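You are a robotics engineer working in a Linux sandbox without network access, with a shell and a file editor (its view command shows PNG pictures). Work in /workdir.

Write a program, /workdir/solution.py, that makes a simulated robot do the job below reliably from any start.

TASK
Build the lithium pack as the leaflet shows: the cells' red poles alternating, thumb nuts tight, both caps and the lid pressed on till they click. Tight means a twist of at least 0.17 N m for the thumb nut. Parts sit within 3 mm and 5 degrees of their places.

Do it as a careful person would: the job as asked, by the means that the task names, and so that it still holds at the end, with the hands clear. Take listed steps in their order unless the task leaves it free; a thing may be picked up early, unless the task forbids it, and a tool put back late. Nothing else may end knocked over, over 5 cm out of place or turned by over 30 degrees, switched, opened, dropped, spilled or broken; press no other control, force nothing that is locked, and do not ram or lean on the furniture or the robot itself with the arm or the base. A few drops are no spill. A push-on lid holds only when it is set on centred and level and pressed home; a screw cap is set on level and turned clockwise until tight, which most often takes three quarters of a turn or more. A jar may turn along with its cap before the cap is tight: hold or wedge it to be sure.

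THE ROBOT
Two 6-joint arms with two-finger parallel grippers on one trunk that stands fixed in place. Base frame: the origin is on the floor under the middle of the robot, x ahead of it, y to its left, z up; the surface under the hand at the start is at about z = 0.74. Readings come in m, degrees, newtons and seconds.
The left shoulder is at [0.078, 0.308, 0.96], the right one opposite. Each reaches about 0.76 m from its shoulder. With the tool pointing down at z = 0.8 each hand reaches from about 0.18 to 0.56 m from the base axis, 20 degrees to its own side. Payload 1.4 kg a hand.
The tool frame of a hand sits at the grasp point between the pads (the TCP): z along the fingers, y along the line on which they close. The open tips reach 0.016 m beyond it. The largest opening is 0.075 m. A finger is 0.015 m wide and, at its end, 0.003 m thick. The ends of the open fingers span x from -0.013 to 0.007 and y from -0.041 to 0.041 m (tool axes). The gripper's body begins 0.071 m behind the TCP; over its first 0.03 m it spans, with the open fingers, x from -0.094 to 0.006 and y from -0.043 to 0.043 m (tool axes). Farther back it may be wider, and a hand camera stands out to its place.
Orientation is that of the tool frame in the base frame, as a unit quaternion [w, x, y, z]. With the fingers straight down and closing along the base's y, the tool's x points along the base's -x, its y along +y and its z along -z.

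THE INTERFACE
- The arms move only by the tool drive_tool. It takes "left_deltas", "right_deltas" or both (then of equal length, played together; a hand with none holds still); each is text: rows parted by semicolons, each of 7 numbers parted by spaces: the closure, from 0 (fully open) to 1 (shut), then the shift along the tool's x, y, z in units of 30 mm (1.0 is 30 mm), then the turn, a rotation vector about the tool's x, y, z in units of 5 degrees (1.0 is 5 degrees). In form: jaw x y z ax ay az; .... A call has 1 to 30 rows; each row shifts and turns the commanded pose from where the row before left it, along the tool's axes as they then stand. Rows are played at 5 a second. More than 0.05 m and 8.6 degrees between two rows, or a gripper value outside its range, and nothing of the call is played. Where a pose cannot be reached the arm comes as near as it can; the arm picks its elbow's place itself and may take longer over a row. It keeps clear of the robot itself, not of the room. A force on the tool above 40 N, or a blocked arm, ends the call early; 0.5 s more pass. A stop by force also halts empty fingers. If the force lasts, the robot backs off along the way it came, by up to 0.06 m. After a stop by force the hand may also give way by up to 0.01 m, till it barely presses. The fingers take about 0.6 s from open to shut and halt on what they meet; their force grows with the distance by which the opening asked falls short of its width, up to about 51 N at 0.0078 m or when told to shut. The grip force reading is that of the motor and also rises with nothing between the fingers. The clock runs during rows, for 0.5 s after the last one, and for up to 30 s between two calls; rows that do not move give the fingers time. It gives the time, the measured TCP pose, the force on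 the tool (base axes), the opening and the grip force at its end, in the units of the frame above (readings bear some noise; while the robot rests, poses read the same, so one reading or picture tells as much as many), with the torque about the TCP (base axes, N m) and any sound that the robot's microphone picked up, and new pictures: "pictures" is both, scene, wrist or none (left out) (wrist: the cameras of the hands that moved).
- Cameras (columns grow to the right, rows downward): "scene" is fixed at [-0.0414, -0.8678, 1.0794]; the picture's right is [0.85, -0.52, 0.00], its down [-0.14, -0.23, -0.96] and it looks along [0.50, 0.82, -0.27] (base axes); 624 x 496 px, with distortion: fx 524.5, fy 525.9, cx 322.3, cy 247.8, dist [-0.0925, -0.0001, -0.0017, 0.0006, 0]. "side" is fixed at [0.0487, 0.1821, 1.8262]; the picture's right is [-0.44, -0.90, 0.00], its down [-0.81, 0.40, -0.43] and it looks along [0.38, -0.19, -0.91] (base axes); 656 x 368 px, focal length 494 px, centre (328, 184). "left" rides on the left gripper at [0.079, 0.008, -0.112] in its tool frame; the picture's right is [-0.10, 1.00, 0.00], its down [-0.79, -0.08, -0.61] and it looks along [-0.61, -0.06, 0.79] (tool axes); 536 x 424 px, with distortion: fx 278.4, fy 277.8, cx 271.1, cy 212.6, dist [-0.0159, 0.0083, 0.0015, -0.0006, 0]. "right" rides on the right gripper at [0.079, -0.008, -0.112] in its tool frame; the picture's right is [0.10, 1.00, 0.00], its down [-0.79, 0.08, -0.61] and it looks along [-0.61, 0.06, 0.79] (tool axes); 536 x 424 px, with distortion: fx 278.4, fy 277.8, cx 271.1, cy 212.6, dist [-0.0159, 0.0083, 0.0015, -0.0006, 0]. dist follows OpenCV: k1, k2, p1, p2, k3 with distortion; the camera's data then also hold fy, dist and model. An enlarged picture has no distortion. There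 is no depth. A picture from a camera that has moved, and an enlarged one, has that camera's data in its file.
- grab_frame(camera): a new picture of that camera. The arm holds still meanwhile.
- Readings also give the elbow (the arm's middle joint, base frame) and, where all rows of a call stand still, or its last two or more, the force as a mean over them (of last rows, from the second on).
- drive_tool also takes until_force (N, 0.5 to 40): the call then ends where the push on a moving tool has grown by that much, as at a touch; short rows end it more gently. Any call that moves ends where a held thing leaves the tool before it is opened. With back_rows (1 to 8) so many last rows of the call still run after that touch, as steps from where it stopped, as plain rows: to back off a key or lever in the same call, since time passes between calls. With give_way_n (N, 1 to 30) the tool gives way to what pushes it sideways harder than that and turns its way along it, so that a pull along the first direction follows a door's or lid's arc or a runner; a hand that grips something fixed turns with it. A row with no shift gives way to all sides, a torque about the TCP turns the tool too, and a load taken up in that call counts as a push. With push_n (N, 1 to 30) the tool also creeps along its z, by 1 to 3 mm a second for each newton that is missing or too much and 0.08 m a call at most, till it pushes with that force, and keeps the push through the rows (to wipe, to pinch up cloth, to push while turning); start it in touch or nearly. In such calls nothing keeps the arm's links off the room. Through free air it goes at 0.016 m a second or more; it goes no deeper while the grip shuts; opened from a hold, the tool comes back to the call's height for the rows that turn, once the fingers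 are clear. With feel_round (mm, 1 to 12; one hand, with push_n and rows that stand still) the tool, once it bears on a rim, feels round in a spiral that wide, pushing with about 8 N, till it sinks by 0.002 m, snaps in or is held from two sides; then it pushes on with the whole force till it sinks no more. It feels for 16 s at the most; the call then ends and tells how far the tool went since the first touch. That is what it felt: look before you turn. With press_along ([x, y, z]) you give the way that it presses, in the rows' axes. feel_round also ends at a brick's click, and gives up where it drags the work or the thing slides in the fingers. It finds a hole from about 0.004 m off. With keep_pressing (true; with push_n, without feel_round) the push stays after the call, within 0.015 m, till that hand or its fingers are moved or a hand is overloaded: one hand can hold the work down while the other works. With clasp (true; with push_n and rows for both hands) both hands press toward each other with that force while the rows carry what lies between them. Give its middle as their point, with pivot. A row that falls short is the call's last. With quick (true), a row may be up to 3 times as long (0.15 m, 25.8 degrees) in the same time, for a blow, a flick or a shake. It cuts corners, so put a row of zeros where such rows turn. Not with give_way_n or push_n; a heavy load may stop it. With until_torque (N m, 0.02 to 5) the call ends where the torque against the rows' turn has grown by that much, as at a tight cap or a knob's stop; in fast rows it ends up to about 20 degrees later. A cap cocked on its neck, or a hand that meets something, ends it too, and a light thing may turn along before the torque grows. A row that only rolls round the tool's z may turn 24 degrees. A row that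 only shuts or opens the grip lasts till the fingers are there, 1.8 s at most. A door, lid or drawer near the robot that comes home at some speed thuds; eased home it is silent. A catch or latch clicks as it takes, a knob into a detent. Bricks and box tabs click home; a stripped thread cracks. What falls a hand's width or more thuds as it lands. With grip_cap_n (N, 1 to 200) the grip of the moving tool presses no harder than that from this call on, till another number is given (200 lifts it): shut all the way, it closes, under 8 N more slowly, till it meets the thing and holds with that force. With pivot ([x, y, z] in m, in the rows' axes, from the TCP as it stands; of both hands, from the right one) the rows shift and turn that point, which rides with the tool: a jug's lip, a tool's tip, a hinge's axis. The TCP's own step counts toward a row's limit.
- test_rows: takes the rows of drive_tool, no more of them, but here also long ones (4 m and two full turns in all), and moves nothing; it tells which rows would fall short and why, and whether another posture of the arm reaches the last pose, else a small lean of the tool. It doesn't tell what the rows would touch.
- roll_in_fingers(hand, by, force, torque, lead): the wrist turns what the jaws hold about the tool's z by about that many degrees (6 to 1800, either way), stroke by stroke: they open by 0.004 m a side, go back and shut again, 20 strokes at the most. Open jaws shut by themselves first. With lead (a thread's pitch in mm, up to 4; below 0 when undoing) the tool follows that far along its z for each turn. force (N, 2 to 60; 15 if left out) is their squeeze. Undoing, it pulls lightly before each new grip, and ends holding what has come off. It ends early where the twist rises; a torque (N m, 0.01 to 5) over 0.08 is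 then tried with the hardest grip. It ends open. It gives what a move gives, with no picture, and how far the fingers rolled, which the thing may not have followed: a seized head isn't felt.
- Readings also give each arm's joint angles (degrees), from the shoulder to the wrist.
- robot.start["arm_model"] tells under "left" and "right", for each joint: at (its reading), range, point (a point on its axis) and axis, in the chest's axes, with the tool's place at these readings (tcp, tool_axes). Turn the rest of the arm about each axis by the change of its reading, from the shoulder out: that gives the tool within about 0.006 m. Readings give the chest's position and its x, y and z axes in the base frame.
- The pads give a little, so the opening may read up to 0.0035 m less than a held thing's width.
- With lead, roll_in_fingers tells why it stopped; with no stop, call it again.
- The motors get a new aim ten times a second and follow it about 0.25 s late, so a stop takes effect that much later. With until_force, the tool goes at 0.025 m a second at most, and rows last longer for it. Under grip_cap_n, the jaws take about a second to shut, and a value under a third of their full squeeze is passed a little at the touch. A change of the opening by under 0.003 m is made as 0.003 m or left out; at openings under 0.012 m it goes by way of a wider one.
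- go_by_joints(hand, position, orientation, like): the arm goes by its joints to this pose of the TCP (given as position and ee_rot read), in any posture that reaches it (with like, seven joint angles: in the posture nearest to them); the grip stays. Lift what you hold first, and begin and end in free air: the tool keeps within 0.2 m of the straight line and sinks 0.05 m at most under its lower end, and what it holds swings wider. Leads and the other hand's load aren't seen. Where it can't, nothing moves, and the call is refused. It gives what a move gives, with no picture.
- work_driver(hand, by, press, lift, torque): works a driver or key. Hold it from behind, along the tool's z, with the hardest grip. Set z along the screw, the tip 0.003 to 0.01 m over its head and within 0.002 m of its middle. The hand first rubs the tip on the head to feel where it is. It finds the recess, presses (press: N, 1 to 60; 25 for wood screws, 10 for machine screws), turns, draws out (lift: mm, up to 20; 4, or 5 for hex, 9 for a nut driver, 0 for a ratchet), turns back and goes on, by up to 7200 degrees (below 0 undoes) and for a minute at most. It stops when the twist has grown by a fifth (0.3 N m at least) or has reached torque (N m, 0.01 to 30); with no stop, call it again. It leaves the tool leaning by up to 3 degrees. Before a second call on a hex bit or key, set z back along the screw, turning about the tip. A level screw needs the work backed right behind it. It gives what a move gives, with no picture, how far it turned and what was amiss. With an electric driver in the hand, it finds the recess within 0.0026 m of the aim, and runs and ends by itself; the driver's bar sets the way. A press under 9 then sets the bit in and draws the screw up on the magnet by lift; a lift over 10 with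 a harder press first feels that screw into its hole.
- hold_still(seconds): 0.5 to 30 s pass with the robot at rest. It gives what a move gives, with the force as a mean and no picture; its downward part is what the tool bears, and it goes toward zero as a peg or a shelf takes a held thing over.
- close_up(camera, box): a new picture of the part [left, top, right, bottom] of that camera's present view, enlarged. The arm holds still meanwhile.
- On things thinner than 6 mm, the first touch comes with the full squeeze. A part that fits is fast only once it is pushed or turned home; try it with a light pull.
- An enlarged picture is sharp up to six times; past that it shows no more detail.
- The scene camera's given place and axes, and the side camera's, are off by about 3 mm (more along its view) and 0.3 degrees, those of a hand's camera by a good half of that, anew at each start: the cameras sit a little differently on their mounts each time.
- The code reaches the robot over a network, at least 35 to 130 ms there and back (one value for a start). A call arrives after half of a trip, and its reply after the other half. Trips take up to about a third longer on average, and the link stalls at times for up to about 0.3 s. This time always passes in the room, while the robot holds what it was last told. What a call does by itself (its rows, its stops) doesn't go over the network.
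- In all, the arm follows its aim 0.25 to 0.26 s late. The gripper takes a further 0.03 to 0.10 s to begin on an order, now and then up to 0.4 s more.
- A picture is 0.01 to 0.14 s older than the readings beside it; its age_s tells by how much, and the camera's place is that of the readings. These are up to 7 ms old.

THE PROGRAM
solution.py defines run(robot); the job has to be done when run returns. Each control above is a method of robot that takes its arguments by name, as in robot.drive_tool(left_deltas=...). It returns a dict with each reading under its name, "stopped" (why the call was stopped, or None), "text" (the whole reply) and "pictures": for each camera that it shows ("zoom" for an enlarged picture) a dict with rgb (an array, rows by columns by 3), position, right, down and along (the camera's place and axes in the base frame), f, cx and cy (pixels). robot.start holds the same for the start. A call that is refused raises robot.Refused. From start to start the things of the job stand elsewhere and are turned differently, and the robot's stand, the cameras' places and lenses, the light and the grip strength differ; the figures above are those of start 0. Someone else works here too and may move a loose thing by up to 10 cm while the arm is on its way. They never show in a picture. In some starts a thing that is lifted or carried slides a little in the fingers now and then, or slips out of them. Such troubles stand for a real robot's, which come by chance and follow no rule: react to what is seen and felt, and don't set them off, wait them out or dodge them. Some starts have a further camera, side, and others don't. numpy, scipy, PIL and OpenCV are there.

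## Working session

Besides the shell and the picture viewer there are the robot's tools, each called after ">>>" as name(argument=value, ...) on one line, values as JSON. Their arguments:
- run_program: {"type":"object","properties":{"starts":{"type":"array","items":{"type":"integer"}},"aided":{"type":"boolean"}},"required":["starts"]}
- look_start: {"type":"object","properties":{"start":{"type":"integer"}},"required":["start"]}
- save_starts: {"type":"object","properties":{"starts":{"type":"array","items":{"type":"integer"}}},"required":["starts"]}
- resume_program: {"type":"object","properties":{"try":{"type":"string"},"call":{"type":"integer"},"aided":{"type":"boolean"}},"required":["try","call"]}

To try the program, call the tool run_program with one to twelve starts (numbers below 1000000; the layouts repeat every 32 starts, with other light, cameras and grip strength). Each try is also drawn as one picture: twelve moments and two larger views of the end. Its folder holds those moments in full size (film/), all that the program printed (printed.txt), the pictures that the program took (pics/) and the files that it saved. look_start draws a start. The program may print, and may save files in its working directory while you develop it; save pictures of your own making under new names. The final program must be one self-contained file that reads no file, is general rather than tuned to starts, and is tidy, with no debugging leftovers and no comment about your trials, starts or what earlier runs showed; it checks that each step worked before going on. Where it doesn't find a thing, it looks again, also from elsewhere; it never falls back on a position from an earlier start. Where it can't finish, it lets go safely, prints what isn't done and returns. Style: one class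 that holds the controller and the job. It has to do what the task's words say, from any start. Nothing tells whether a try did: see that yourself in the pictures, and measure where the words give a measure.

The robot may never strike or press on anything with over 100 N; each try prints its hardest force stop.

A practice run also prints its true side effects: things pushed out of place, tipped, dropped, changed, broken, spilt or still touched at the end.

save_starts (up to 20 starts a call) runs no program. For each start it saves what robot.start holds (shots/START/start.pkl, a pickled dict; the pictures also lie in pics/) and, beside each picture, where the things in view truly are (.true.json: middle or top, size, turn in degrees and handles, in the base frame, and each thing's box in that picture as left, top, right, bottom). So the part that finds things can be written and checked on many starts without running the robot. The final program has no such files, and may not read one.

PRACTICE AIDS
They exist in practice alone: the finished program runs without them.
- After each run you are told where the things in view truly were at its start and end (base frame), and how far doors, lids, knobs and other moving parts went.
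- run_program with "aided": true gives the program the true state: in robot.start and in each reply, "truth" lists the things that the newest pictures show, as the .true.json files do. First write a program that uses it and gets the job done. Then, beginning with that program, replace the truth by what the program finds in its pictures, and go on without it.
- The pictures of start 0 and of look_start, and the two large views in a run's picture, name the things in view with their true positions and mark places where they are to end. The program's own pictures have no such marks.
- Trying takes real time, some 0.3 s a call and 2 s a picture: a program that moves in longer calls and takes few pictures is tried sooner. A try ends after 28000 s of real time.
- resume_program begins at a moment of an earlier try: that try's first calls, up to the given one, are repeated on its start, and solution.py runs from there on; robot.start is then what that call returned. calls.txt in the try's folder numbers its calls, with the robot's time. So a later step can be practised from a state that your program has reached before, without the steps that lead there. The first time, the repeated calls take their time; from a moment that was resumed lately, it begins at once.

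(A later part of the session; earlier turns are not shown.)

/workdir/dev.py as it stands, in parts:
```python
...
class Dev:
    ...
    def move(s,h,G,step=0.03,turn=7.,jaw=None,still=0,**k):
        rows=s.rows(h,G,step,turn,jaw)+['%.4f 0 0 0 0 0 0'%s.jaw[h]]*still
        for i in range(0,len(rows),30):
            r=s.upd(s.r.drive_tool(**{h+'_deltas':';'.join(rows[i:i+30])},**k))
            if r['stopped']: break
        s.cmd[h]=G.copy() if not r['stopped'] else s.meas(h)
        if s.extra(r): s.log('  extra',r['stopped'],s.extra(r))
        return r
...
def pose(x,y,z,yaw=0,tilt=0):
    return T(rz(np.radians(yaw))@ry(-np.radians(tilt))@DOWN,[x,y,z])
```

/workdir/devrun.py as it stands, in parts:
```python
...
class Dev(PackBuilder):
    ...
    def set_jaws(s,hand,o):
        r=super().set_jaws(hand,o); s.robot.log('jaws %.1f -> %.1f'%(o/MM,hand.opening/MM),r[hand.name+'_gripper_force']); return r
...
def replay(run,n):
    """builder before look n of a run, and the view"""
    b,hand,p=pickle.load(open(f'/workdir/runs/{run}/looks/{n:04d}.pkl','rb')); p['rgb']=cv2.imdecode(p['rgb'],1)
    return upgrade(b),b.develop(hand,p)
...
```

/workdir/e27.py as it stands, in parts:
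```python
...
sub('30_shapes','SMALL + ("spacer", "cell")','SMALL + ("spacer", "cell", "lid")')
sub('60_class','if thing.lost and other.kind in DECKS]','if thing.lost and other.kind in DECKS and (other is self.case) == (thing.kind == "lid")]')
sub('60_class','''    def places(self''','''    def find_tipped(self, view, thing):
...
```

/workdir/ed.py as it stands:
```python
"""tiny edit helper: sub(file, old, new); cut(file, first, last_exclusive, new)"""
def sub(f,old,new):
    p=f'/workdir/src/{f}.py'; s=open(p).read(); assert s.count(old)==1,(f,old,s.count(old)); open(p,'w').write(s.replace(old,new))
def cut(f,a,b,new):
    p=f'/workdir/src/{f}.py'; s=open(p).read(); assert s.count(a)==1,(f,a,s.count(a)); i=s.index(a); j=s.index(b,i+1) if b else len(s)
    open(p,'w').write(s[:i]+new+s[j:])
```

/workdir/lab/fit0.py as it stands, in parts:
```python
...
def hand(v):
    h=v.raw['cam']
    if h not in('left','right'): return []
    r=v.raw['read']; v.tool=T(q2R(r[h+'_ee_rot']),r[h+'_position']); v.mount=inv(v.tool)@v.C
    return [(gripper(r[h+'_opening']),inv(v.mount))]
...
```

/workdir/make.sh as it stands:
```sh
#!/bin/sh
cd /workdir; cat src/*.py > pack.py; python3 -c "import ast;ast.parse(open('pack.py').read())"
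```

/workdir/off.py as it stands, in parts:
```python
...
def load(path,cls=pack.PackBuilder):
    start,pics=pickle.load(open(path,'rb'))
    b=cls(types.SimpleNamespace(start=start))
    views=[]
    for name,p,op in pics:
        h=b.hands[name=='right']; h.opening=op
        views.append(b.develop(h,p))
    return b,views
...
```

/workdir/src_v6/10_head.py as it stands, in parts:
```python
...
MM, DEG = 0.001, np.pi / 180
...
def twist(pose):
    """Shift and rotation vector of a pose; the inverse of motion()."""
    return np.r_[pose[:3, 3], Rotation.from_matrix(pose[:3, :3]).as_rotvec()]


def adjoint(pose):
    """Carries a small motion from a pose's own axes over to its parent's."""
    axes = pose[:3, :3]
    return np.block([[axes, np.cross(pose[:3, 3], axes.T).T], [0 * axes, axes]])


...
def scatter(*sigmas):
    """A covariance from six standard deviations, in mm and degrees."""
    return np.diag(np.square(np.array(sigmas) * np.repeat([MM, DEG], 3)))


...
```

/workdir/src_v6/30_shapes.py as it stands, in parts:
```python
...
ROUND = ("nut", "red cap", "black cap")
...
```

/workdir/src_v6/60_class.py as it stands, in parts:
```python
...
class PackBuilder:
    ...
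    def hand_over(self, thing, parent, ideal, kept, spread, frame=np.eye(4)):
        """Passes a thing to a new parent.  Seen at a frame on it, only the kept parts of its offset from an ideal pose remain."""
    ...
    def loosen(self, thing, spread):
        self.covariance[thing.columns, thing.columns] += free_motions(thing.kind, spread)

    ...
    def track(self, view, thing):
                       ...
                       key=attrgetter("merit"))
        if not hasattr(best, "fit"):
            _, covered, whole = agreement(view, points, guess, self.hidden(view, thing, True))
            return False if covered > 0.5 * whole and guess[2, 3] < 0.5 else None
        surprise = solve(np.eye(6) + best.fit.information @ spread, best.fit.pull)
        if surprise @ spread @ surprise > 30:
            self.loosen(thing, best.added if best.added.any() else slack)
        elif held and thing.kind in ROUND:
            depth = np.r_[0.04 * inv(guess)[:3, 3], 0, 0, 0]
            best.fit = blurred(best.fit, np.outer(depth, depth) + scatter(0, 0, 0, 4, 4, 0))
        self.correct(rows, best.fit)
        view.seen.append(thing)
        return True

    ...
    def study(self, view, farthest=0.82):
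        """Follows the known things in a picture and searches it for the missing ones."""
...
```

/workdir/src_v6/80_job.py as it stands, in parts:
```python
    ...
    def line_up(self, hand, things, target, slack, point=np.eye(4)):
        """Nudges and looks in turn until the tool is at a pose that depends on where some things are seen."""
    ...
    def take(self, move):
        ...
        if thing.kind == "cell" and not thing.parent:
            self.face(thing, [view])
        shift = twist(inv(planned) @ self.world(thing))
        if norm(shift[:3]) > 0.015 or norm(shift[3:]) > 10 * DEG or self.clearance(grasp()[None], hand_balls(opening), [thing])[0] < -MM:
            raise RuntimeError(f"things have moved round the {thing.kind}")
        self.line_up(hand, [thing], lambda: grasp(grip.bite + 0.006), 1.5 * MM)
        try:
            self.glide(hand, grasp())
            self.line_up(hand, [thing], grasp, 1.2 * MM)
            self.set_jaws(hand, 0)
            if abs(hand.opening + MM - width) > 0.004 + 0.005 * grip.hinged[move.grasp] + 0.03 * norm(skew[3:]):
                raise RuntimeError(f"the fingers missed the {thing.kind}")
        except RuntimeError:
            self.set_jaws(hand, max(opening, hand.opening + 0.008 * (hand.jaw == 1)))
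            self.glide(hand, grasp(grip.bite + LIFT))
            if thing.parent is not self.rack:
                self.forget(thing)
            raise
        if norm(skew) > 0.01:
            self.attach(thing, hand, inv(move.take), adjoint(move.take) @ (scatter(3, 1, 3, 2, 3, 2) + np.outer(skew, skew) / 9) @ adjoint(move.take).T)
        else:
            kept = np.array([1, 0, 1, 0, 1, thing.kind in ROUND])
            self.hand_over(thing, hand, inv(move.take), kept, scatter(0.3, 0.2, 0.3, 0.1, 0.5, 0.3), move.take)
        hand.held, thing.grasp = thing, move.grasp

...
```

```bash
cd /workdir && python3 - <<'E'
import pickle,numpy as np
np.set_printoptions(precision=1,suppress=True,linewidth=200)
R=pickle.load(open('tmp/close.pkl','rb'))
los=np.array([-0.079,0,0.112+0.012]); los/=np.linalg.norm(los)
for kind in ('nut','red cap','black cap','bar','spacer','cell','lid'):
    N=[r for r in R if r[2]==kind]
    d=np.array([(r[4]-r[3])@los for r in N])
    print(kind,len(N),np.percentile(d,[0,1,5,25,50,75,95,99,100]))
N=[r for r in R if r[2]=='nut']
for run in sorted(set(r[0] for r in N)):
    print(run,np.array([(r[4]-r[3])@los for r in N if r[0]==run]))
E
```

```text
nut 156 [-4.9 -3.  -1.5 -0.1  0.3  1.   1.9  2.7  2.8]
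red cap 21 [-3.6 -3.4 -2.6 -2.  -1.6 -0.7 -0.4  0.   0.1]
black cap 20 [-3.  -2.8 -2.4 -1.6 -1.4 -1.1 -0.8 -0.4 -0.2]
bar 71 [-0.7 -0.3  0.   0.4  1.1  1.6  2.1  3.   4. ]
spacer 69 [-4.3 -2.4 -0.5  0.2  0.5  0.8  2.2  2.8  3.9]
cell 109 [-0.6 -0.5 -0.4  0.   0.3  0.6  1.   1.3  3.5]
lid 28 [-10.2  -8.   -1.9  -0.8  -0.5   0.1   0.5   0.7   0.7]
036_start24 [ 0.3  0.3  1.1 -0.4  0.5  1.2 -2.1  0.4]
036_start25 [-0.2  0.6  1.3  2.5  0.2  0.9  0.2 -2.7  0.4]
036_start26 [ 0.4 -0.5  1.1  0.1 -0.1 -0.3 -1.4  1.1]
036_start27 [-0.1  2.2  0.2  2.4  0.5  0.6 -0.2  0.8]
036_start28 [-0.3  0.1  0.   0.1 -0.2  0.2 -0.3]
036_start29 [0.8]
036_start30 [ 1.5  1.2  1.4  1.4 -0.9  1.4 -3.   0.9]
036_start31 [ 1.3  2.4 -3.1  1.3  1.4 -0.  -2.   1.1 -0.1  0.7]
039_start65 [ 1.2  1.   1.   0.1  1.5  0.4  0.4 -0.2 -4.9]
039_start66 [ 1.2 -0.4  0.2 -0.7  0.1 -2.   0.7]
039_start67 [ 1.2 -0.4 -0.6 -0.1 -1.6  0.   1.2  0.3]
039_start68 [-1.  -0.4 -0.9 -1.   0.8  0.1]
039_start70 [-0.8 -0.8  0.1  1.1  0.1 -0.8 -0.3  1.4  0.5]
039_start73 [ 0.9  1.   0.7  0.7 -1.   1.   0.9]
039_start75 [-0.7 -0.2  0.3 -0.1 -0.4]
039_start76 [-0.1  0.1 -0.1 -1.   0.8  0.4  0.7  1.   0.5 -0. ]
039_start80 [ 1.1  0.9  0.   0.9  0.4 -0.1 -0.4]
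039_start82 [ 1.3  0.7  1.   0.5 -1.2  1.5  0.3  0.3  0.7  0.1  2.7  1.8]
039_start86 [ 2.1  0.5  2.8  0.7  2.7  0.5  0.1  1.8 -0.1]
039_start93 [ 0.3  0.1  0.4  0.8  1.3  0.4 -0.4 -0.1]
```

```bash
cd /workdir && python3 - <<'E'
from ed import *
sub('80_job','''            self.line_up(hand, [thing], grasp, 1.2 * MM)
            self.set_jaws(hand, 0)
''','''            self.line_up(hand, [thing], grasp, 1.2 * MM)
            before = hand.pose
            self.set_jaws(hand, 0)
''')
sub('80_job','''            kept = np.array([1, 0, 1, 0, 1, thing.kind in ROUND])
            self.hand_over(thing, hand, inv(move.take), kept, scatter(0.3, 0.2, 0.3, 0.1, 0.5, 0.3), move.take)
''','''            # If the hand moved while it shut, the thing may or may not have come along.
            kept = np.array([1, 0, 1, 0, 1, thing.kind in ROUND])
            jolt = twist(inv(before) @ hand.pose) * kept
            self.hand_over(thing, hand, inv(move.take), kept, scatter(0.3, 0.2, 0.3, 0.1, 0.5, 0.3) + np.outer(jolt, jolt), move.take)
''')
sub('60_class','0.04 * inv(guess)','0.03 * inv(guess)')
E
./make.sh; cat > t98.py <<'E'
from off import *
from devrun import *
run='039_start65'
b0,v0=replay(run,781); b0.study(v0)
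for add in (0,1):
    b,v=replay(run,784); t=v.hand.held
    mv=np.array([-1.7,0,5.1,0,0,0])*MM
    take=inv(t.pose)
    print('prior',t.pose[:3,3]/MM)
    if add: b.loosen(t,adjoint(take)@np.outer(mv,mv)@adjoint(take).T)
    for k in range(3):
        b.study(v); print(add,t.pose[:3,3]/MM)
E
python3 t98.py
```

```text
prior [ 0.  -0.  33.6]
0 [-0.3 -0.  33.2]
0 [-0.3 -0.  33.1]
0 [-0.2 -0.1 33. ]
prior [ 0.  -0.  33.6]
1 [ 0.7 -0.1 31. ]
1 [ 0.9 -0.1 30.7]
1 [ 1.  -0.1 30.5]
```

```bash
cd /workdir && sed -n 1,110p pack.py; tail -12 pack.py; grep -n -i "start \|trial\|run \|debug\|todo\|print(" pack.py | head -20; cat make.sh; wc pack.py
```

```text
"""Builds the lithium pack of the leaflet, guided by the two hand cameras.

Every part has a solid model that is fitted to the edges in the pictures.  One Kalman
filter holds the parts' poses together with the arms' errors (joint offsets, sag, camera
mounts), so each picture tells both where the parts are and where the hand truly is.
The job is a list of transfers: choose a hand and a grasp, look, pick, line up, set down, check.
"""
from itertools import product
from operator import attrgetter
from types import SimpleNamespace as Record

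import cv2
import numpy as np
from numpy.linalg import inv, norm, solve, svd
from scipy.spatial.transform import Rotation

MM, DEG = 0.001, np.pi / 180
TABLE = 0.74
X, Y, Z = np.eye(3)


# ---------------------------------------------------------------- rigid motions

def rigid(shift=(0, 0, 0), turn=(0, 0, 0)):
    """4x4 poses from shifts and rotation vectors."""
    shift, turn = np.broadcast_arrays(np.asarray(shift, float), np.asarray(turn, float))
    pose = np.zeros(shift.shape[:-1] + (4, 4))
    pose[..., :3, :3] = Rotation.from_rotvec(turn.reshape(-1, 3).copy()).as_matrix().reshape(shift.shape + (3,))
    pose[..., :3, 3], pose[..., 3, 3] = shift, 1
    return pose


def motion(step):
    return rigid(step[..., :3], step[..., 3:])


def twist(pose):
    """Shift and rotation vector of a pose; the inverse of motion()."""
    return np.r_[pose[:3, 3], Rotation.from_matrix(pose[:3, :3]).as_rotvec()]


def adjoint(pose):
    """Carries a small motion from a pose's own axes over to its parent's."""
    axes = pose[:3, :3]
    return np.block([[axes, np.cross(pose[:3, 3], axes.T).T], [0 * axes, axes]])


def apply(pose, points):
    return points @ np.swapaxes(pose[..., :3, :3], -1, -2) + pose[..., None, :3, 3]


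def planar(x, y, z=0.0, yaw=0.0):
    return rigid(np.stack(np.broadcast_arrays(x, y, z), -1), np.multiply.outer(yaw, Z))


def heading(pose):
    return np.arctan2(pose[..., 1, 0], pose[..., 0, 0])


def raised(pose, height):
    return rigid(height * Z) @ pose


def blend(first, last, shares):
    """Poses on the straight way between two."""
    return first @ motion(np.multiply.outer(shares, twist(inv(first) @ last)))


def scatter(*sigmas):
    """A covariance from six standard deviations, in mm and degrees."""
    return np.diag(np.square(np.array(sigmas) * np.repeat([MM, DEG], 3)))


def own_axes(pose, spread):
    """Turns a covariance from the room's axes to those of a pose."""
    axes = np.kron(np.eye(2), pose[:3, :3])
    return axes.T @ spread @ axes


# ---------------------------------------------------------------- the arm

DOWN = rigid(turn=np.pi * Y)
LINKS = [((0, 0, 0), Z), ((0.02, 0, 0), Y), ((0, 0, 0.264), Y), ((0.245, 0, 0.06), Y),
         ((0, 0, -0.074), X), ((0, 0, 0), Z)]
AXES = np.array([axis for _, axis in LINKS])
FLANGE = DOWN @ rigid((0.044, 0, 0.1663))
LIMITS = np.array([[-140, -80, -62, -178, -80, -118], [140, 118, 85, -2, 80, 118]]) * DEG
FARTHEST_AIMS = np.array([[-143, -83, -70, -178, -83, -117.7], [143, 118, 88, -2, 83, 117.7]]) * DEG
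STIFFNESS = np.array([80, 75, 70, 15, 11, 11])


def chain(base, joints):
    """The frames of the six joints and, last, of the tool."""
    frames = [rigid(base)]
    for k, (shift, axis) in enumerate(LINKS):
        frames.append(frames[-1] @ rigid(shift, joints[..., k, None] * axis))
    return np.stack(frames[1:] + [frames[-1] @ FLANGE], -3)


def joints_for(base, pose):
    """Joint angles for a tool pose; they leave LIMITS where it is out of reach."""
    wrist = pose @ inv(FLANGE)
    x, y, z = np.moveaxis(wrist[..., :3, 3] - base, -1, 0)
    swing = np.arctan2(y, x)
    ahead = np.cos(swing)[..., None] * wrist[..., 0, :3] + np.sin(swing)[..., None] * wrist[..., 1, :3]
    aside = np.cos(swing)[..., None] * wrist[..., 1, :3] - np.sin(swing)[..., None] * wrist[..., 0, :3]
    pitch = np.arctan2(ahead[..., 2], wrist[..., 2, 2])
    upper, fore, drop = norm(LINKS[2][0]), norm(LINKS[3][0]), norm(LINKS[4][0])
    out, up = np.hypot(x, y) - LINKS[1][0][0] + drop * np.sin(pitch), z + drop * np.cos(pitch)
    span = np.hypot(out, up)
            self.persist(self.make_room)
            for seat in self.seats:
                self.persist(self.fill, seat)
        except (RuntimeError, self.robot.Refused) as error:
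            print(f"Stopped, as {error}. Not done:", ", ".join(seat.name for seat in self.seats if not seat.done))
        try:
            self.persist(self.clear_hands)
        except (RuntimeError, self.robot.Refused) as error:
            print(f"The hands are not clear, as {error}.")

def run(robot):
    PackBuilder(robot).build()
363:def footprint(kind, poses):
371:    (middle, edges), (other_middle, other_edges) = footprint(kind, poses), footprint(other_kind, other_pose)
636:        start = self.robot.start
1039:        middle = planar(*footprint(thing.kind, view.hand.camera @ fit.pose)[0], TABLE, np.arange(40) * 9 * DEG)
1314:        start = self.tool_at(hand, hand.wanted)
1427:        middle, edges = footprint(kind, poses)
1450:                tools = rigid(studs, share * turns) @ rigid(-studs[0]) @ start @ grip.poses[grasp]
1486:        middle, edges = footprint(thing.kind, start)
1536:        start = self.world(part)
2019:            print(f"Stopped, as {error}. Not done:", ", ".join(seat.name for seat in self.seats if not seat.done))
2023:            print(f"The hands are not clear, as {error}.")
#!/bin/sh
cd /workdir; cat src/*.py > pack.py; python3 -c "import ast;ast.parse(open('pack.py').read())"
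  2026  14492 117789 pack.py
```

```bash
cd /workdir && cat -A src/90_run.py | head; sed -i '1s/^$/\n/' src/90_run.py; ./make.sh; tail -7 pack.py; python3 -m pyflakes pack.py 2>&1 | head; python3 -m pycodestyle --max-line-length=150 pack.py 2>&1 | head; rm -rf src_v7; cp -r src src_v7; cp pack.py solution.py; df -h /workdir | tail -1
```

```text
$
def run(robot):$
    PackBuilder(robot).build()$
            self.persist(self.clear_hands)
        except (RuntimeError, self.robot.Refused) as error:
            print(f"The hands are not clear, as {error}.")


def run(robot):
    PackBuilder(robot).build()
python3.13: No module named pyflakes
python3.13: No module named pycodestyle
/dev/vda        252G   21G   62G  25% /
```

>>> run_program(starts=[100,104,105,106,107,109,111,113,115,116,117,119])

```text
start 100: the program ran to its end; ended at 1515 s after 946 calls; force stops 0; side effects: none; picture: runs/040_start100/film.png
truly, at the start (base frame, m): cell case middle [0.34, 0.124, 0.774], turned 70.0 degrees; lithium cell middle [0.456, 0.495, 0.798], turned -79.0 degrees; lithium cell middle [0.308, 0.318, 0.798], turned 81.0 degrees; lithium cell middle [0.206, 0.313, 0.798], turned 18.0 degrees; lithium cell middle [0.233, 0.504, 0.798], turned -110.0 degrees; air spacer middle [0.508, 0.41, 0.779], turned -91.0 degrees; air spacer middle [0.507, 0.355, 0.779], turned -91.0 degrees; air spacer middle [0.506, 0.3, 0.779], turned -91.0 degrees; bus bar middle [0.342, -0.136, 0.747], turned 106.0 degrees; bus bar middle [0.274, -0.342, 0.747], turned 121.0 degrees; bus bar middle [0.206, -0.175, 0.747], turned 94.0 degrees; thumb nut middle [0.237, -0.11, 0.752], turned 97.0 degrees; thumb nut middle [0.292, -0.201, 0.752], turned 111.0 degrees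; thumb nut middle [0.362, -0.039, 0.752], turned -112.0 degrees; thumb nut middle [0.269, -0.043, 0.752], turned -66.0 degrees; thumb nut middle [0.183, -0.047, 0.752], turned -47.0 degrees
truly, at the end (base frame, m): cell case middle [0.34, 0.124, 0.774], turned 70.0 degrees; lithium cell middle [0.332, 0.101, 0.803], turned -110.0 degrees; lithium cell middle [0.315, 0.053, 0.803], turned 70.0 degrees; lithium cell middle [0.365, 0.194, 0.803], turned -110.0 degrees; lithium cell middle [0.349, 0.147, 0.803], turned 70.0 degrees; air spacer middle [0.34, 0.124, 0.776], turned -110.0 degrees; air spacer middle [0.323, 0.077, 0.776], turned -110.0 degrees; air spacer middle [0.357, 0.171, 0.776], turned -110.0 degrees; bus bar middle [0.299, 0.085, 0.857], turned -109.0 degrees; bus bar middle [0.333, 0.179, 0.857], turned -109.0 degrees; bus bar middle [0.363, 0.116, 0.857], turned -111.0 degrees; thumb nut middle [0.308, 0.109, 0.864], turned 54.0 degrees; thumb nut middle [0.372, 0.139, 0.864], turned -32.0 degrees; thumb nut middle [0.291, 0.062, 0.864], turned 120.0 degrees; thumb nut middle [0.342, 0.203, 0.864], turned -8.0 degrees; thumb nut middle [0.325, 0.156, 0.864], turned -159.0 degrees

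start 104: the program ran to its end; ended at 1743 s after 1219 calls; force stops 0; side effects: none; picture: runs/040_start104/film.png
truly, at the start (base frame, m): cell case middle [0.548, -0.013, 0.774], turned -94.0 degrees; lithium cell middle [0.359, -0.016, 0.798], turned -138.0 degrees; lithium cell middle [0.478, 0.143, 0.798], turned 82.0 degrees; lithium cell middle [0.649, 0.11, 0.798], turned 177.0 degrees; lithium cell middle [0.449, 0.28, 0.798], turned -12.0 degrees; air spacer middle [0.611, 0.33, 0.779], turned -60.0 degrees; air spacer middle [0.638, 0.282, 0.779], turned -60.0 degrees; air spacer middle [0.665, 0.234, 0.779], turned -60.0 degrees; bus bar middle [0.438, -0.058, 0.747], turned -108.0 degrees; bus bar middle [0.405, -0.32, 0.747], turned 13.0 degrees; bus bar middle [0.491, -0.317, 0.747], turned -94.0 degrees; thumb nut middle [0.45, 0.028, 0.752], turned -140.0 degrees; thumb nut middle [0.41, -0.427, 0.752], turned -103.0 degrees; thumb nut middle [0.347, -0.407, 0.752], turned 150.0 degrees; thumb nut middle [0.688, -0.085, 0.752], turned -49.0 degrees; thumb nut middle [0.352, -0.188, 0.752], turned 92.0 degrees
truly, at the end (base frame, m): cell case middle [0.374, -0.038, 0.774], turned -92.0 degrees; lithium cell middle [0.373, -0.064, 0.803], turned -93.0 degrees; lithium cell middle [0.375, -0.013, 0.803], turned 87.0 degrees; lithium cell middle [0.371, -0.113, 0.803], turned 88.0 degrees; lithium cell middle [0.378, 0.037, 0.803], turned -93.0 degrees; air spacer middle [0.376, 0.012, 0.776], turned -92.0 degrees; air spacer middle [0.374, -0.039, 0.776], turned -93.0 degrees; air spacer middle [0.371, -0.088, 0.776], turned -92.0 degrees; bus bar middle [0.4, 0.012, 0.857], turned -94.0 degrees; bus bar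 middle [0.348, -0.037, 0.857], turned 89.0 degrees; bus bar middle [0.396, -0.089, 0.857], turned -92.0 degrees; thumb nut middle [0.402, 0.036, 0.864], turned 45.0 degrees; thumb nut middle [0.35, -0.012, 0.864], turned 21.0 degrees; thumb nut middle [0.4, -0.014, 0.864], turned -58.0 degrees; thumb nut middle [0.396, -0.114, 0.864], turned 167.0 degrees; thumb nut middle [0.348, -0.062, 0.864], turned -156.0 degrees

start 105: the program ran to its end; ended at 1718 s after 1076 calls; force stops 0; side effects: none; picture: runs/040_start105/film.png
truly, at the start (base frame, m): cell case middle [0.399, 0.124, 0.774], turned -81.0 degrees; lithium cell middle [0.363, 0.319, 0.798], turned 130.0 degrees; lithium cell middle [0.252, -0.026, 0.798], turned 174.0 degrees; lithium cell middle [0.347, 0.455, 0.798], turned 101.0 degrees; lithium cell middle [0.543, 0.214, 0.798], turned 49.0 degrees; air spacer middle [0.482, 0.438, 0.779], turned -63.0 degrees; air spacer middle [0.507, 0.389, 0.779], turned -63.0 degrees; air spacer middle [0.532, 0.34, 0.779], turned -63.0 degrees; bus bar middle [0.555, -0.021, 0.747], turned 93.0 degrees; bus bar middle [0.278, -0.457, 0.747], turned -2.0 degrees; bus bar middle [0.497, -0.445, 0.747], turned 170.0 degrees; thumb nut middle [0.455, -0.107, 0.752], turned 15.0 degrees; thumb nut middle [0.56, 0.095, 0.752], turned -85.0 degrees; thumb nut middle [0.354, -0.149, 0.752], turned -102.0 degrees; thumb nut middle [0.3, -0.127, 0.752], turned -1.0 degrees; thumb nut middle [0.39, -0.34, 0.752], turned 2.0 degrees
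truly, at the end (base frame, m): cell case middle [0.295, 0.034, 0.774], turned -81.0 degrees; lithium cell middle [0.283, 0.108, 0.803], turned -81.0 degrees; lithium cell middle [0.291, 0.06, 0.803], turned 99.0 degrees; lithium cell middle [0.299, 0.011, 0.803], turned -81.0 degrees; lithium cell middle [0.306, -0.039, 0.803], turned 99.0 degrees; air spacer middle [0.295, 0.035, 0.776], turned -81.0 degrees; air spacer middle [0.302, -0.015, 0.776], turned -81.0 degrees; air spacer middle [0.287, 0.084, 0.776], turned -81.0 degrees; bus bar middle [0.328, -0.011, 0.857], turned 98.0 degrees; bus bar middle [0.311, 0.087, 0.857], turned 99.0 degrees; bus bar middle [0.27, 0.033, 0.857], turned -81.0 degrees; thumb nut middle [0.274, 0.006, 0.864], turned 77.0 degrees; thumb nut middle [0.323, 0.013, 0.864], turned -85.0 degrees; thumb nut middle [0.266, 0.055, 0.864], turned 40.0 degrees; thumb nut middle [0.308, 0.112, 0.864], turned 60.0 degrees; thumb nut middle [0.316, 0.063, 0.864], turned 171.0 degrees

start 106: the program ran to its end; ended at 1500 s after 941 calls; force stops 0; side effects: none; picture: runs/040_start106/film.png
truly, at the start (base frame, m): cell case middle [0.39, -0.025, 0.774], turned -93.0 degrees; lithium cell middle [0.294, 0.143, 0.798], turned 141.0 degrees; lithium cell middle [0.219, 0.249, 0.798], turned 29.0 degrees; lithium cell middle [0.357, 0.402, 0.798], turned -86.0 degrees; lithium cell middle [0.245, 0.399, 0.798], turned 131.0 degrees; air spacer middle [0.426, 0.254, 0.779], turned -70.0 degrees; air spacer middle [0.445, 0.202, 0.779], turned -70.0 degrees; air spacer middle [0.464, 0.151, 0.779], turned -70.0 degrees; bus bar middle [0.328, -0.313, 0.747], turned -120.0 degrees; bus bar middle [0.294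, -0.39, 0.747], turned 18.0 degrees; bus bar middle [0.211, -0.189, 0.747], turned -156.0 degrees; thumb nut middle [0.488, -0.035, 0.752], turned 95.0 degrees; thumb nut middle [0.272, -0.059, 0.752], turned 49.0 degrees; thumb nut middle [0.243, 0.0, 0.752], turned -105.0 degrees; thumb nut middle [0.215, -0.127, 0.752], turned 165.0 degrees; thumb nut middle [0.216, -0.465, 0.752], turned -109.0 degrees
truly, at the end (base frame, m): cell case middle [0.352, -0.026, 0.774], turned -93.0 degrees; lithium cell middle [0.351, -0.052, 0.803], turned -94.0 degrees; lithium cell middle [0.353, -0.001, 0.803], turned 87.0 degrees; lithium cell middle [0.357, 0.049, 0.803], turned -94.0 degrees; lithium cell middle [0.348, -0.1, 0.803], turned 86.0 degrees; air spacer middle [0.35, -0.076, 0.776], turned -94.0 degrees; air spacer middle [0.352, -0.026, 0.776], turned -93.0 degrees; air spacer middle [0.356, 0.024, 0.776], turned -93.0 degrees; bus bar middle [0.326, -0.025, 0.857], turned -93.0 degrees; bus bar middle [0.379, 0.022, 0.857], turned 86.0 degrees; bus bar middle [0.373, -0.078, 0.857], turned -94.0 degrees; thumb nut middle [0.376, -0.052, 0.864], turned -157.0 degrees; thumb nut middle [0.326, -0.049, 0.864], turned 98.0 degrees; thumb nut middle [0.382, 0.047, 0.864], turned -131.0 degrees; thumb nut middle [0.373, -0.102, 0.864], turned -105.0 degrees; thumb nut middle [0.329, 0.0, 0.864], turned -56.0 degrees

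start 107: the program ran to its end; ended at 1822 s after 1179 calls; force stops 0; side effects: none; picture: runs/040_start107/film.png
truly, at the start (base frame, m): cell case middle [0.404, -0.115, 0.774], turned -116.0 degrees; lithium cell middle [0.198, 0.176, 0.798], turned 159.0 degrees; lithium cell middle [0.295, 0.229, 0.798], turned -17.0 degrees; lithium cell middle [0.399, 0.351, 0.798], turned -59.0 degrees; lithium cell middle [0.258, 0.072, 0.798], turned 135.0 degrees; air spacer middle [0.442, 0.258, 0.779], turned -101.0 degrees; air spacer middle [0.432, 0.204, 0.779], turned -101.0 degrees; air spacer middle [0.422, 0.15, 0.779], turned -101.0 degrees; bus bar middle [0.31, -0.413, 0.747], turned -177.0 degrees; bus bar middle [0.355, -0.562, 0.747], turned 67.0 degrees; bus bar middle [0.24, -0.546, 0.747], turned 105.0 degrees; thumb nut middle [0.348, 0.06, 0.752], turned -61.0 degrees; thumb nut middle [0.293, -0.617, 0.752], turned 25.0 degrees; thumb nut middle [0.398, -0.276, 0.752], turned 64.0 degrees; thumb nut middle [0.207, -0.192, 0.752], turned -143.0 degrees; thumb nut middle [0.228, -0.261, 0.752], turned -84.0 degrees
truly, at the end (base frame, m): cell case middle [0.404, -0.115, 0.774], turned -116.0 degrees; lithium cell middle [0.372, -0.182, 0.803], turned 64.0 degrees; lithium cell middle [0.393, -0.137, 0.803], turned -116.0 degrees; lithium cell middle [0.436, -0.047, 0.803], turned -116.0 degrees; lithium cell middle [0.415, -0.092, 0.803], turned 64.0 degrees; air spacer middle [0.426, -0.07, 0.776], turned -116.0 degrees; air spacer middle [0.403, -0.115, 0.776], turned -116.0 degrees; bus bar middle [0.382, -0.103, 0.857], turned -117.0 degrees; bus bar middle [0.404, -0.169, 0.857], turned 65.0 degrees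; bus bar middle [0.449, -0.081, 0.857], turned 65.0 degrees; thumb nut middle [0.415, -0.148, 0.864], turned -36.0 degrees; thumb nut middle [0.459, -0.059, 0.864], turned 38.0 degrees; thumb nut middle [0.392, -0.081, 0.864], turned 162.0 degrees; thumb nut middle [0.393, -0.193, 0.864], turned -76.0 degrees; thumb nut middle [0.437, -0.103, 0.864], turned 17.0 degrees; thumb nut middle [0.37, -0.126, 0.864], turned 37.0 degrees

start 109: the program ran to its end; ended at 1488 s after 929 calls; force stops 0; side effects: none; picture: runs/040_start109/film.png
truly, at the start (base frame, m): cell case middle [0.531, -0.104, 0.774], turned 173.0 degrees; lithium cell middle [0.43, 0.08, 0.798], turned -66.0 degrees; lithium cell middle [0.396, 0.244, 0.798], turned -24.0 degrees; lithium cell middle [0.423, 0.457, 0.798], turned 42.0 degrees; lithium cell middle [0.32, 0.074, 0.798], turned 92.0 degrees; air spacer middle [0.612, 0.286, 0.779], turned -93.0 degrees; air spacer middle [0.609, 0.231, 0.779], turned -93.0 degrees; air spacer middle [0.606, 0.176, 0.779], turned -93.0 degrees; bus bar middle [0.315, -0.157, 0.747], turned 44.0 degrees; bus bar middle [0.386, -0.408, 0.747], turned 44.0 degrees; bus bar middle [0.428, -0.581, 0.747], turned -30.0 degrees; thumb nut middle [0.37, -0.042, 0.752], turned -178.0 degrees; thumb nut middle [0.361, -0.322, 0.752], turned 59.0 degrees; thumb nut middle [0.439, -0.524, 0.752], turned 65.0 degrees; thumb nut middle [0.391, -0.12, 0.752], turned -66.0 degrees; thumb nut middle [0.282, -0.282, 0.752], turned 62.0 degrees
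truly, at the end (base frame, m): cell case middle [0.387, -0.06, 0.774], turned 159.0 degrees; lithium cell middle [0.411, -0.068, 0.803], turned -21.0 degrees; lithium cell middle [0.363, -0.051, 0.803], turned 159.0 degrees; lithium cell middle [0.318, -0.033, 0.803], turned -21.0 degrees; lithium cell middle [0.457, -0.086, 0.803], turned 159.0 degrees; air spacer middle [0.433, -0.078, 0.776], turned 159.0 degrees; air spacer middle [0.387, -0.059, 0.776], turned 159.0 degrees; air spacer middle [0.341, -0.042, 0.776], turned 159.0 degrees; bus bar middle [0.332, -0.064, 0.857], turned 159.0 degrees; bus bar middle [0.396, -0.035, 0.857], turned 160.0 degrees; bus bar middle [0.426, -0.101, 0.857], turned 159.0 degrees; thumb nut middle [0.308, -0.056, 0.864], turned 128.0 degrees; thumb nut middle [0.401, -0.092, 0.864], turned 101.0 degrees; thumb nut middle [0.448, -0.11, 0.864], turned -51.0 degrees; thumb nut middle [0.355, -0.074, 0.864], turned 92.0 degrees; thumb nut middle [0.419, -0.045, 0.864], turned -63.0 degrees

start 111: the program ran to its end; ended at 1705 s after 1040 calls; force stops 0; side effects: none; picture: runs/040_start111/film.png
truly, at the start (base frame, m): cell case middle [0.507, 0.024, 0.774], turned 60.0 degrees; lithium cell middle [0.435, 0.284, 0.798], turned -175.0 degrees; lithium cell middle [0.496, 0.188, 0.798], turned 78.0 degrees; lithium cell middle [0.373, 0.425, 0.798], turned 75.0 degrees; lithium cell middle [0.367, 0.183, 0.798], turned -12.0 degrees; air spacer middle [0.632, 0.393, 0.779], turned -107.0 degrees; air spacer middle [0.616, 0.34, 0.779], turned -107.0 degrees; air spacer middle [0.599, 0.288, 0.779], turned -107.0 degrees; bus bar middle [0.36, -0.172, 0.747], turned 25.0 degrees; bus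 bar middle [0.439, -0.364, 0.747], turned 142.0 degrees; bus bar middle [0.631, -0.164, 0.747], turned 83.0 degrees; thumb nut middle [0.36, -0.004, 0.752], turned 58.0 degrees; thumb nut middle [0.591, -0.439, 0.752], turned -97.0 degrees; thumb nut middle [0.496, -0.162, 0.752], turned 40.0 degrees; thumb nut middle [0.643, -0.086, 0.752], turned 75.0 degrees; thumb nut middle [0.376, 0.046, 0.752], turned 149.0 degrees
truly, at the end (base frame, m): cell case middle [0.378, -0.08, 0.774], turned 90.0 degrees; lithium cell middle [0.378, -0.005, 0.803], turned -91.0 degrees; lithium cell middle [0.379, -0.055, 0.803], turned 90.0 degrees; lithium cell middle [0.377, -0.104, 0.803], turned -90.0 degrees; lithium cell middle [0.378, -0.155, 0.803], turned 89.0 degrees; air spacer middle [0.378, -0.03, 0.776], turned 89.0 degrees; air spacer middle [0.378, -0.08, 0.776], turned -90.0 degrees; air spacer middle [0.377, -0.13, 0.776], turned -90.0 degrees; bus bar middle [0.402, -0.079, 0.857], turned 88.0 degrees; bus bar middle [0.354, -0.129, 0.857], turned 90.0 degrees; bus bar middle [0.354, -0.029, 0.857], turned 91.0 degrees; thumb nut middle [0.403, -0.105, 0.864], turned 69.0 degrees; thumb nut middle [0.353, -0.055, 0.864], turned -135.0 degrees; thumb nut middle [0.353, -0.105, 0.864], turned 179.0 degrees; thumb nut middle [0.353, -0.005, 0.864], turned 65.0 degrees; thumb nut middle [0.403, -0.055, 0.864], turned -71.0 degrees

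start 113: the program ran to its end; ended at 1641 s after 1066 calls; force stops 0; side effects: none; picture: runs/040_start113/film.png
truly, at the start (base frame, m): cell case middle [0.453, -0.071, 0.774], turned -106.0 degrees; lithium cell middle [0.308, 0.137, 0.798], turned 19.0 degrees; lithium cell middle [0.413, 0.424, 0.798], turned 92.0 degrees; lithium cell middle [0.355, 0.217, 0.798], turned -92.0 degrees; lithium cell middle [0.41, 0.332, 0.798], turned 143.0 degrees; air spacer middle [0.533, 0.319, 0.779], turned -91.0 degrees; air spacer middle [0.532, 0.264, 0.779], turned -91.0 degrees; air spacer middle [0.53, 0.209, 0.779], turned -91.0 degrees; bus bar middle [0.396, -0.225, 0.747], turned 158.0 degrees; bus bar middle [0.534, -0.335, 0.747], turned 104.0 degrees; bus bar middle [0.499, -0.591, 0.747], turned 85.0 degrees; thumb nut middle [0.289, 0.04, 0.752], turned 5.0 degrees; thumb nut middle [0.573, -0.003, 0.752], turned -35.0 degrees; thumb nut middle [0.286, -0.385, 0.752], turned 151.0 degrees; thumb nut middle [0.453, -0.492, 0.752], turned 37.0 degrees; thumb nut middle [0.332, -0.172, 0.752], turned 112.0 degrees
truly, at the end (base frame, m): cell case middle [0.335, 0.006, 0.774], turned -99.0 degrees; lithium cell middle [0.331, -0.02, 0.803], turned -99.0 degrees; lithium cell middle [0.323, -0.069, 0.803], turned 81.0 degrees; lithium cell middle [0.347, 0.08, 0.803], turned -99.0 degrees; lithium cell middle [0.339, 0.03, 0.803], turned 81.0 degrees; air spacer middle [0.342, 0.055, 0.776], turned -99.0 degrees; air spacer middle [0.334, 0.005, 0.776], turned -99.0 degrees; air spacer middle [0.327, -0.044, 0.776], turned -99.0 degrees; bus bar middle [0.311, 0.009, 0.857], turned 80.0 degrees; bus bar middle [0.367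, 0.052, 0.857], turned 82.0 degrees; bus bar middle [0.351, -0.049, 0.857], turned 83.0 degrees; thumb nut middle [0.371, 0.076, 0.864], turned -126.0 degrees; thumb nut middle [0.348, -0.072, 0.864], turned 20.0 degrees; thumb nut middle [0.314, 0.034, 0.864], turned -59.0 degrees; thumb nut middle [0.306, -0.015, 0.864], turned 157.0 degrees; thumb nut middle [0.355, -0.023, 0.864], turned -127.0 degrees

start 115: the program ran to its end; ended at 1493 s after 977 calls; force stops 0; side effects: none; picture: runs/040_start115/film.png
truly, at the start (base frame, m): cell case middle [0.375, -0.011, 0.774], turned -100.0 degrees; lithium cell middle [0.542, 0.066, 0.798], turned 92.0 degrees; lithium cell middle [0.366, 0.271, 0.798], turned -5.0 degrees; lithium cell middle [0.576, 0.375, 0.798], turned -34.0 degrees; lithium cell middle [0.443, 0.437, 0.798], turned 41.0 degrees; air spacer middle [0.51, 0.273, 0.779], turned -85.0 degrees; air spacer middle [0.515, 0.219, 0.779], turned -85.0 degrees; air spacer middle [0.52, 0.164, 0.779], turned -85.0 degrees; bus bar middle [0.521, -0.18, 0.747], turned 82.0 degrees; bus bar middle [0.356, -0.315, 0.747], turned -86.0 degrees; bus bar middle [0.441, -0.385, 0.747], turned -128.0 degrees; thumb nut middle [0.529, -0.088, 0.752], turned 123.0 degrees; thumb nut middle [0.362, -0.39, 0.752], turned -49.0 degrees; thumb nut middle [0.572, -0.169, 0.752], turned 153.0 degrees; thumb nut middle [0.373, -0.224, 0.752], turned 58.0 degrees; thumb nut middle [0.414, -0.176, 0.752], turned 132.0 degrees
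truly, at the end (base frame, m): cell case middle [0.38, 0.002, 0.774], turned -92.0 degrees; lithium cell middle [0.381, 0.026, 0.803], turned 88.0 degrees; lithium cell middle [0.383, 0.077, 0.803], turned -92.0 degrees; lithium cell middle [0.378, -0.074, 0.803], turned 88.0 degrees; lithium cell middle [0.378, -0.023, 0.803], turned -92.0 degrees; air spacer middle [0.377, -0.049, 0.776], turned -92.0 degrees; air spacer middle [0.382, 0.052, 0.776], turned -92.0 degrees; air spacer middle [0.38, 0.002, 0.776], turned -92.0 degrees; bus bar middle [0.406, 0.05, 0.857], turned 88.0 degrees; bus bar middle [0.402, -0.049, 0.857], turned -91.0 degrees; bus bar middle [0.354, 0.002, 0.857], turned -93.0 degrees; thumb nut middle [0.406, 0.026, 0.864], turned -8.0 degrees; thumb nut middle [0.356, 0.028, 0.864], turned 122.0 degrees; thumb nut middle [0.402, -0.074, 0.864], turned 78.0 degrees; thumb nut middle [0.354, -0.022, 0.864], turned -157.0 degrees; thumb nut middle [0.408, 0.076, 0.864], turned 95.0 degrees

start 116: the program ran to its end; ended at 1784 s after 1200 calls; force stops 0; side effects: none; picture: runs/040_start116/film.png
truly, at the start (base frame, m): cell case middle [0.438, -0.081, 0.774], turned -100.0 degrees; lithium cell middle [0.368, 0.099, 0.798], turned -157.0 degrees; lithium cell middle [0.583, -0.083, 0.798], turned 74.0 degrees; lithium cell middle [0.574, 0.019, 0.798], turned -173.0 degrees; lithium cell middle [0.374, 0.233, 0.798], turned -31.0 degrees; air spacer middle [0.596, 0.222, 0.779], turned -94.0 degrees; air spacer middle [0.592, 0.167, 0.779], turned -94.0 degrees; air spacer middle [0.588, 0.112, 0.779], turned -94.0 degrees; bus bar middle [0.291, -0.473, 0.747], turned 10.0 degrees; bus bar middle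 [0.5, -0.642, 0.747], turned 106.0 degrees; bus bar middle [0.625, -0.448, 0.747], turned 123.0 degrees; thumb nut middle [0.54, -0.176, 0.752], turned 10.0 degrees; thumb nut middle [0.304, -0.096, 0.752], turned -130.0 degrees; thumb nut middle [0.641, -0.202, 0.752], turned 44.0 degrees; thumb nut middle [0.354, -0.631, 0.752], turned -20.0 degrees; thumb nut middle [0.364, -0.465, 0.752], turned 1.0 degrees
truly, at the end (base frame, m): cell case middle [0.317, -0.082, 0.774], turned -93.0 degrees; lithium cell middle [0.316, -0.107, 0.803], turned -92.0 degrees; lithium cell middle [0.318, -0.057, 0.803], turned 87.0 degrees; lithium cell middle [0.313, -0.156, 0.803], turned 87.0 degrees; lithium cell middle [0.32, -0.008, 0.803], turned -93.0 degrees; air spacer middle [0.319, -0.032, 0.776], turned -93.0 degrees; air spacer middle [0.316, -0.082, 0.776], turned -93.0 degrees; air spacer middle [0.314, -0.132, 0.776], turned -93.0 degrees; bus bar middle [0.344, -0.034, 0.857], turned 88.0 degrees; bus bar middle [0.292, -0.081, 0.857], turned 87.0 degrees; bus bar middle [0.34, -0.134, 0.857], turned -93.0 degrees; thumb nut middle [0.291, -0.105, 0.864], turned -65.0 degrees; thumb nut middle [0.341, -0.108, 0.864], turned -113.0 degrees; thumb nut middle [0.338, -0.158, 0.864], turned 67.0 degrees; thumb nut middle [0.345, -0.008, 0.864], turned 108.0 degrees; thumb nut middle [0.343, -0.058, 0.864], turned 140.0 degrees

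start 117: the program ran to its end; ended at 1853 s after 1303 calls; force stops 0; side effects: none; picture: runs/040_start117/film.png
truly, at the start (base frame, m): cell case middle [0.515, -0.108, 0.774], turned -92.0 degrees; lithium cell middle [0.405, 0.211, 0.798], turned 89.0 degrees; lithium cell middle [0.399, -0.031, 0.798], turned 61.0 degrees; lithium cell middle [0.451, 0.362, 0.798], turned -98.0 degrees; lithium cell middle [0.402, 0.062, 0.798], turned -85.0 degrees; air spacer middle [0.582, 0.2, 0.779], turned -95.0 degrees; air spacer middle [0.578, 0.145, 0.779], turned -95.0 degrees; air spacer middle [0.574, 0.091, 0.779], turned -95.0 degrees; bus bar middle [0.373, -0.15, 0.747], turned -125.0 degrees; bus bar middle [0.576, -0.255, 0.747], turned -172.0 degrees; bus bar middle [0.351, -0.639, 0.747], turned -121.0 degrees; thumb nut middle [0.422, -0.397, 0.752], turned -176.0 degrees; thumb nut middle [0.613, -0.203, 0.752], turned 102.0 degrees; thumb nut middle [0.609, -0.009, 0.752], turned 62.0 degrees; thumb nut middle [0.674, -0.282, 0.752], turned -17.0 degrees; thumb nut middle [0.413, -0.562, 0.752], turned 121.0 degrees
truly, at the end (base frame, m): cell case middle [0.366, -0.094, 0.774], turned -93.0 degrees; lithium cell middle [0.368, -0.069, 0.803], turned 87.0 degrees; lithium cell middle [0.366, -0.119, 0.803], turned -93.0 degrees; lithium cell middle [0.363, -0.168, 0.803], turned 87.0 degrees; lithium cell middle [0.37, -0.02, 0.803], turned -92.0 degrees; air spacer middle [0.366, -0.094, 0.776], turned -93.0 degrees; air spacer middle [0.369, -0.044, 0.776], turned -93.0 degrees; air spacer middle [0.364, -0.144, 0.776], turned -93.0 degrees; bus bar middle [0.341, -0.093, 0.857], turned -93.0 degrees; bus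 bar middle [0.394, -0.045, 0.857], turned 87.0 degrees; bus bar middle [0.389, -0.144, 0.857], turned -93.0 degrees; thumb nut middle [0.388, -0.17, 0.864], turned -166.0 degrees; thumb nut middle [0.343, -0.068, 0.864], turned 110.0 degrees; thumb nut middle [0.39, -0.12, 0.864], turned -81.0 degrees; thumb nut middle [0.34, -0.118, 0.864], turned -132.0 degrees; thumb nut middle [0.392, -0.07, 0.864], turned -110.0 degrees

start 119: the program ran to its end; ended at 1609 s after 998 calls; force stops 0; side effects: none; picture: runs/040_start119/film.png
truly, at the start (base frame, m): cell case middle [0.463, 0.072, 0.774], turned -88.0 degrees; lithium cell middle [0.348, 0.001, 0.798], turned 136.0 degrees; lithium cell middle [0.411, 0.238, 0.798], turned 56.0 degrees; lithium cell middle [0.603, 0.169, 0.798], turned -118.0 degrees; lithium cell middle [0.334, 0.412, 0.798], turned -73.0 degrees; air spacer middle [0.576, 0.38, 0.779], turned -101.0 degrees; air spacer middle [0.566, 0.326, 0.779], turned -101.0 degrees; air spacer middle [0.556, 0.272, 0.779], turned -101.0 degrees; bus bar middle [0.6, -0.084, 0.747], turned -149.0 degrees; bus bar middle [0.468, -0.184, 0.747], turned 174.0 degrees; bus bar middle [0.412, -0.364, 0.747], turned -103.0 degrees; thumb nut middle [0.582, 0.074, 0.752], turned 145.0 degrees; thumb nut middle [0.39, -0.072, 0.752], turned 42.0 degrees; thumb nut middle [0.375, -0.206, 0.752], turned 55.0 degrees; thumb nut middle [0.315, -0.413, 0.752], turned -153.0 degrees; thumb nut middle [0.296, -0.35, 0.752], turned 31.0 degrees
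truly, at the end (base frame, m): cell case middle [0.324, 0.011, 0.774], turned -96.0 degrees; lithium cell middle [0.322, -0.013, 0.803], turned -96.0 degrees; lithium cell middle [0.327, 0.035, 0.803], turned 84.0 degrees; lithium cell middle [0.317, -0.064, 0.803], turned 84.0 degrees; lithium cell middle [0.332, 0.085, 0.803], turned -96.0 degrees; air spacer middle [0.324, 0.011, 0.776], turned -96.0 degrees; air spacer middle [0.319, -0.039, 0.776], turned -96.0 degrees; air spacer middle [0.329, 0.061, 0.776], turned -96.0 degrees; bus bar middle [0.344, -0.04, 0.857], turned -96.0 degrees; bus bar middle [0.353, 0.058, 0.857], turned 85.0 degrees; bus bar middle [0.3, 0.014, 0.857], turned -96.0 degrees; thumb nut middle [0.341, -0.066, 0.864], turned 176.0 degrees; thumb nut middle [0.357, 0.083, 0.864], turned 146.0 degrees; thumb nut middle [0.352, 0.034, 0.864], turned 2.0 degrees; thumb nut middle [0.297, -0.011, 0.864], turned 154.0 degrees; thumb nut middle [0.347, -0.016, 0.864], turned 67.0 degrees
```

```bash
cd /workdir; for r in runs/040_*; do echo "$r: printed=[$(cat $r/printed.txt 2>/dev/null | head -c 300)] snaps=$(grep -c -i 'snap\|click' $r/calls.txt)"; done; ls runs/040_start100 runs/040_start100/film; head -5 runs/040_start100/calls.txt | cut -c1-200; du -sh runs/040_start100
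```

```text
runs/040_start100: printed=[] snaps=0
runs/040_start104: printed=[] snaps=0
runs/040_start105: printed=[] snaps=0
runs/040_start106: printed=[] snaps=0
runs/040_start107: printed=[] snaps=0
runs/040_start109: printed=[] snaps=0
runs/040_start111: printed=[] snaps=0
runs/040_start113: printed=[] snaps=0
runs/040_start115: printed=[] snaps=0
runs/040_start116: printed=[] snaps=0
runs/040_start117: printed=[] snaps=0
runs/040_start119: printed=[] snaps=0
runs/040_start100:
calls.txt
film
film.png
pics
printed.txt
solution.py

runs/040_start100/film:
00_0s.png
01_39s.png
02_102s.png
03_148s.png
04_240s.png
05_336s.png
06_528s.png
07_724s.png
08_894s.png
09_1054s.png
10_1299s.png
11_1515s.png
1 2.6 s drive_tool
2 6.4 s drive_tool
3 10.0 s drive_tool
4 10.1 s grab_frame
5 11.5 s drive_tool
81M	runs/040_start100
```

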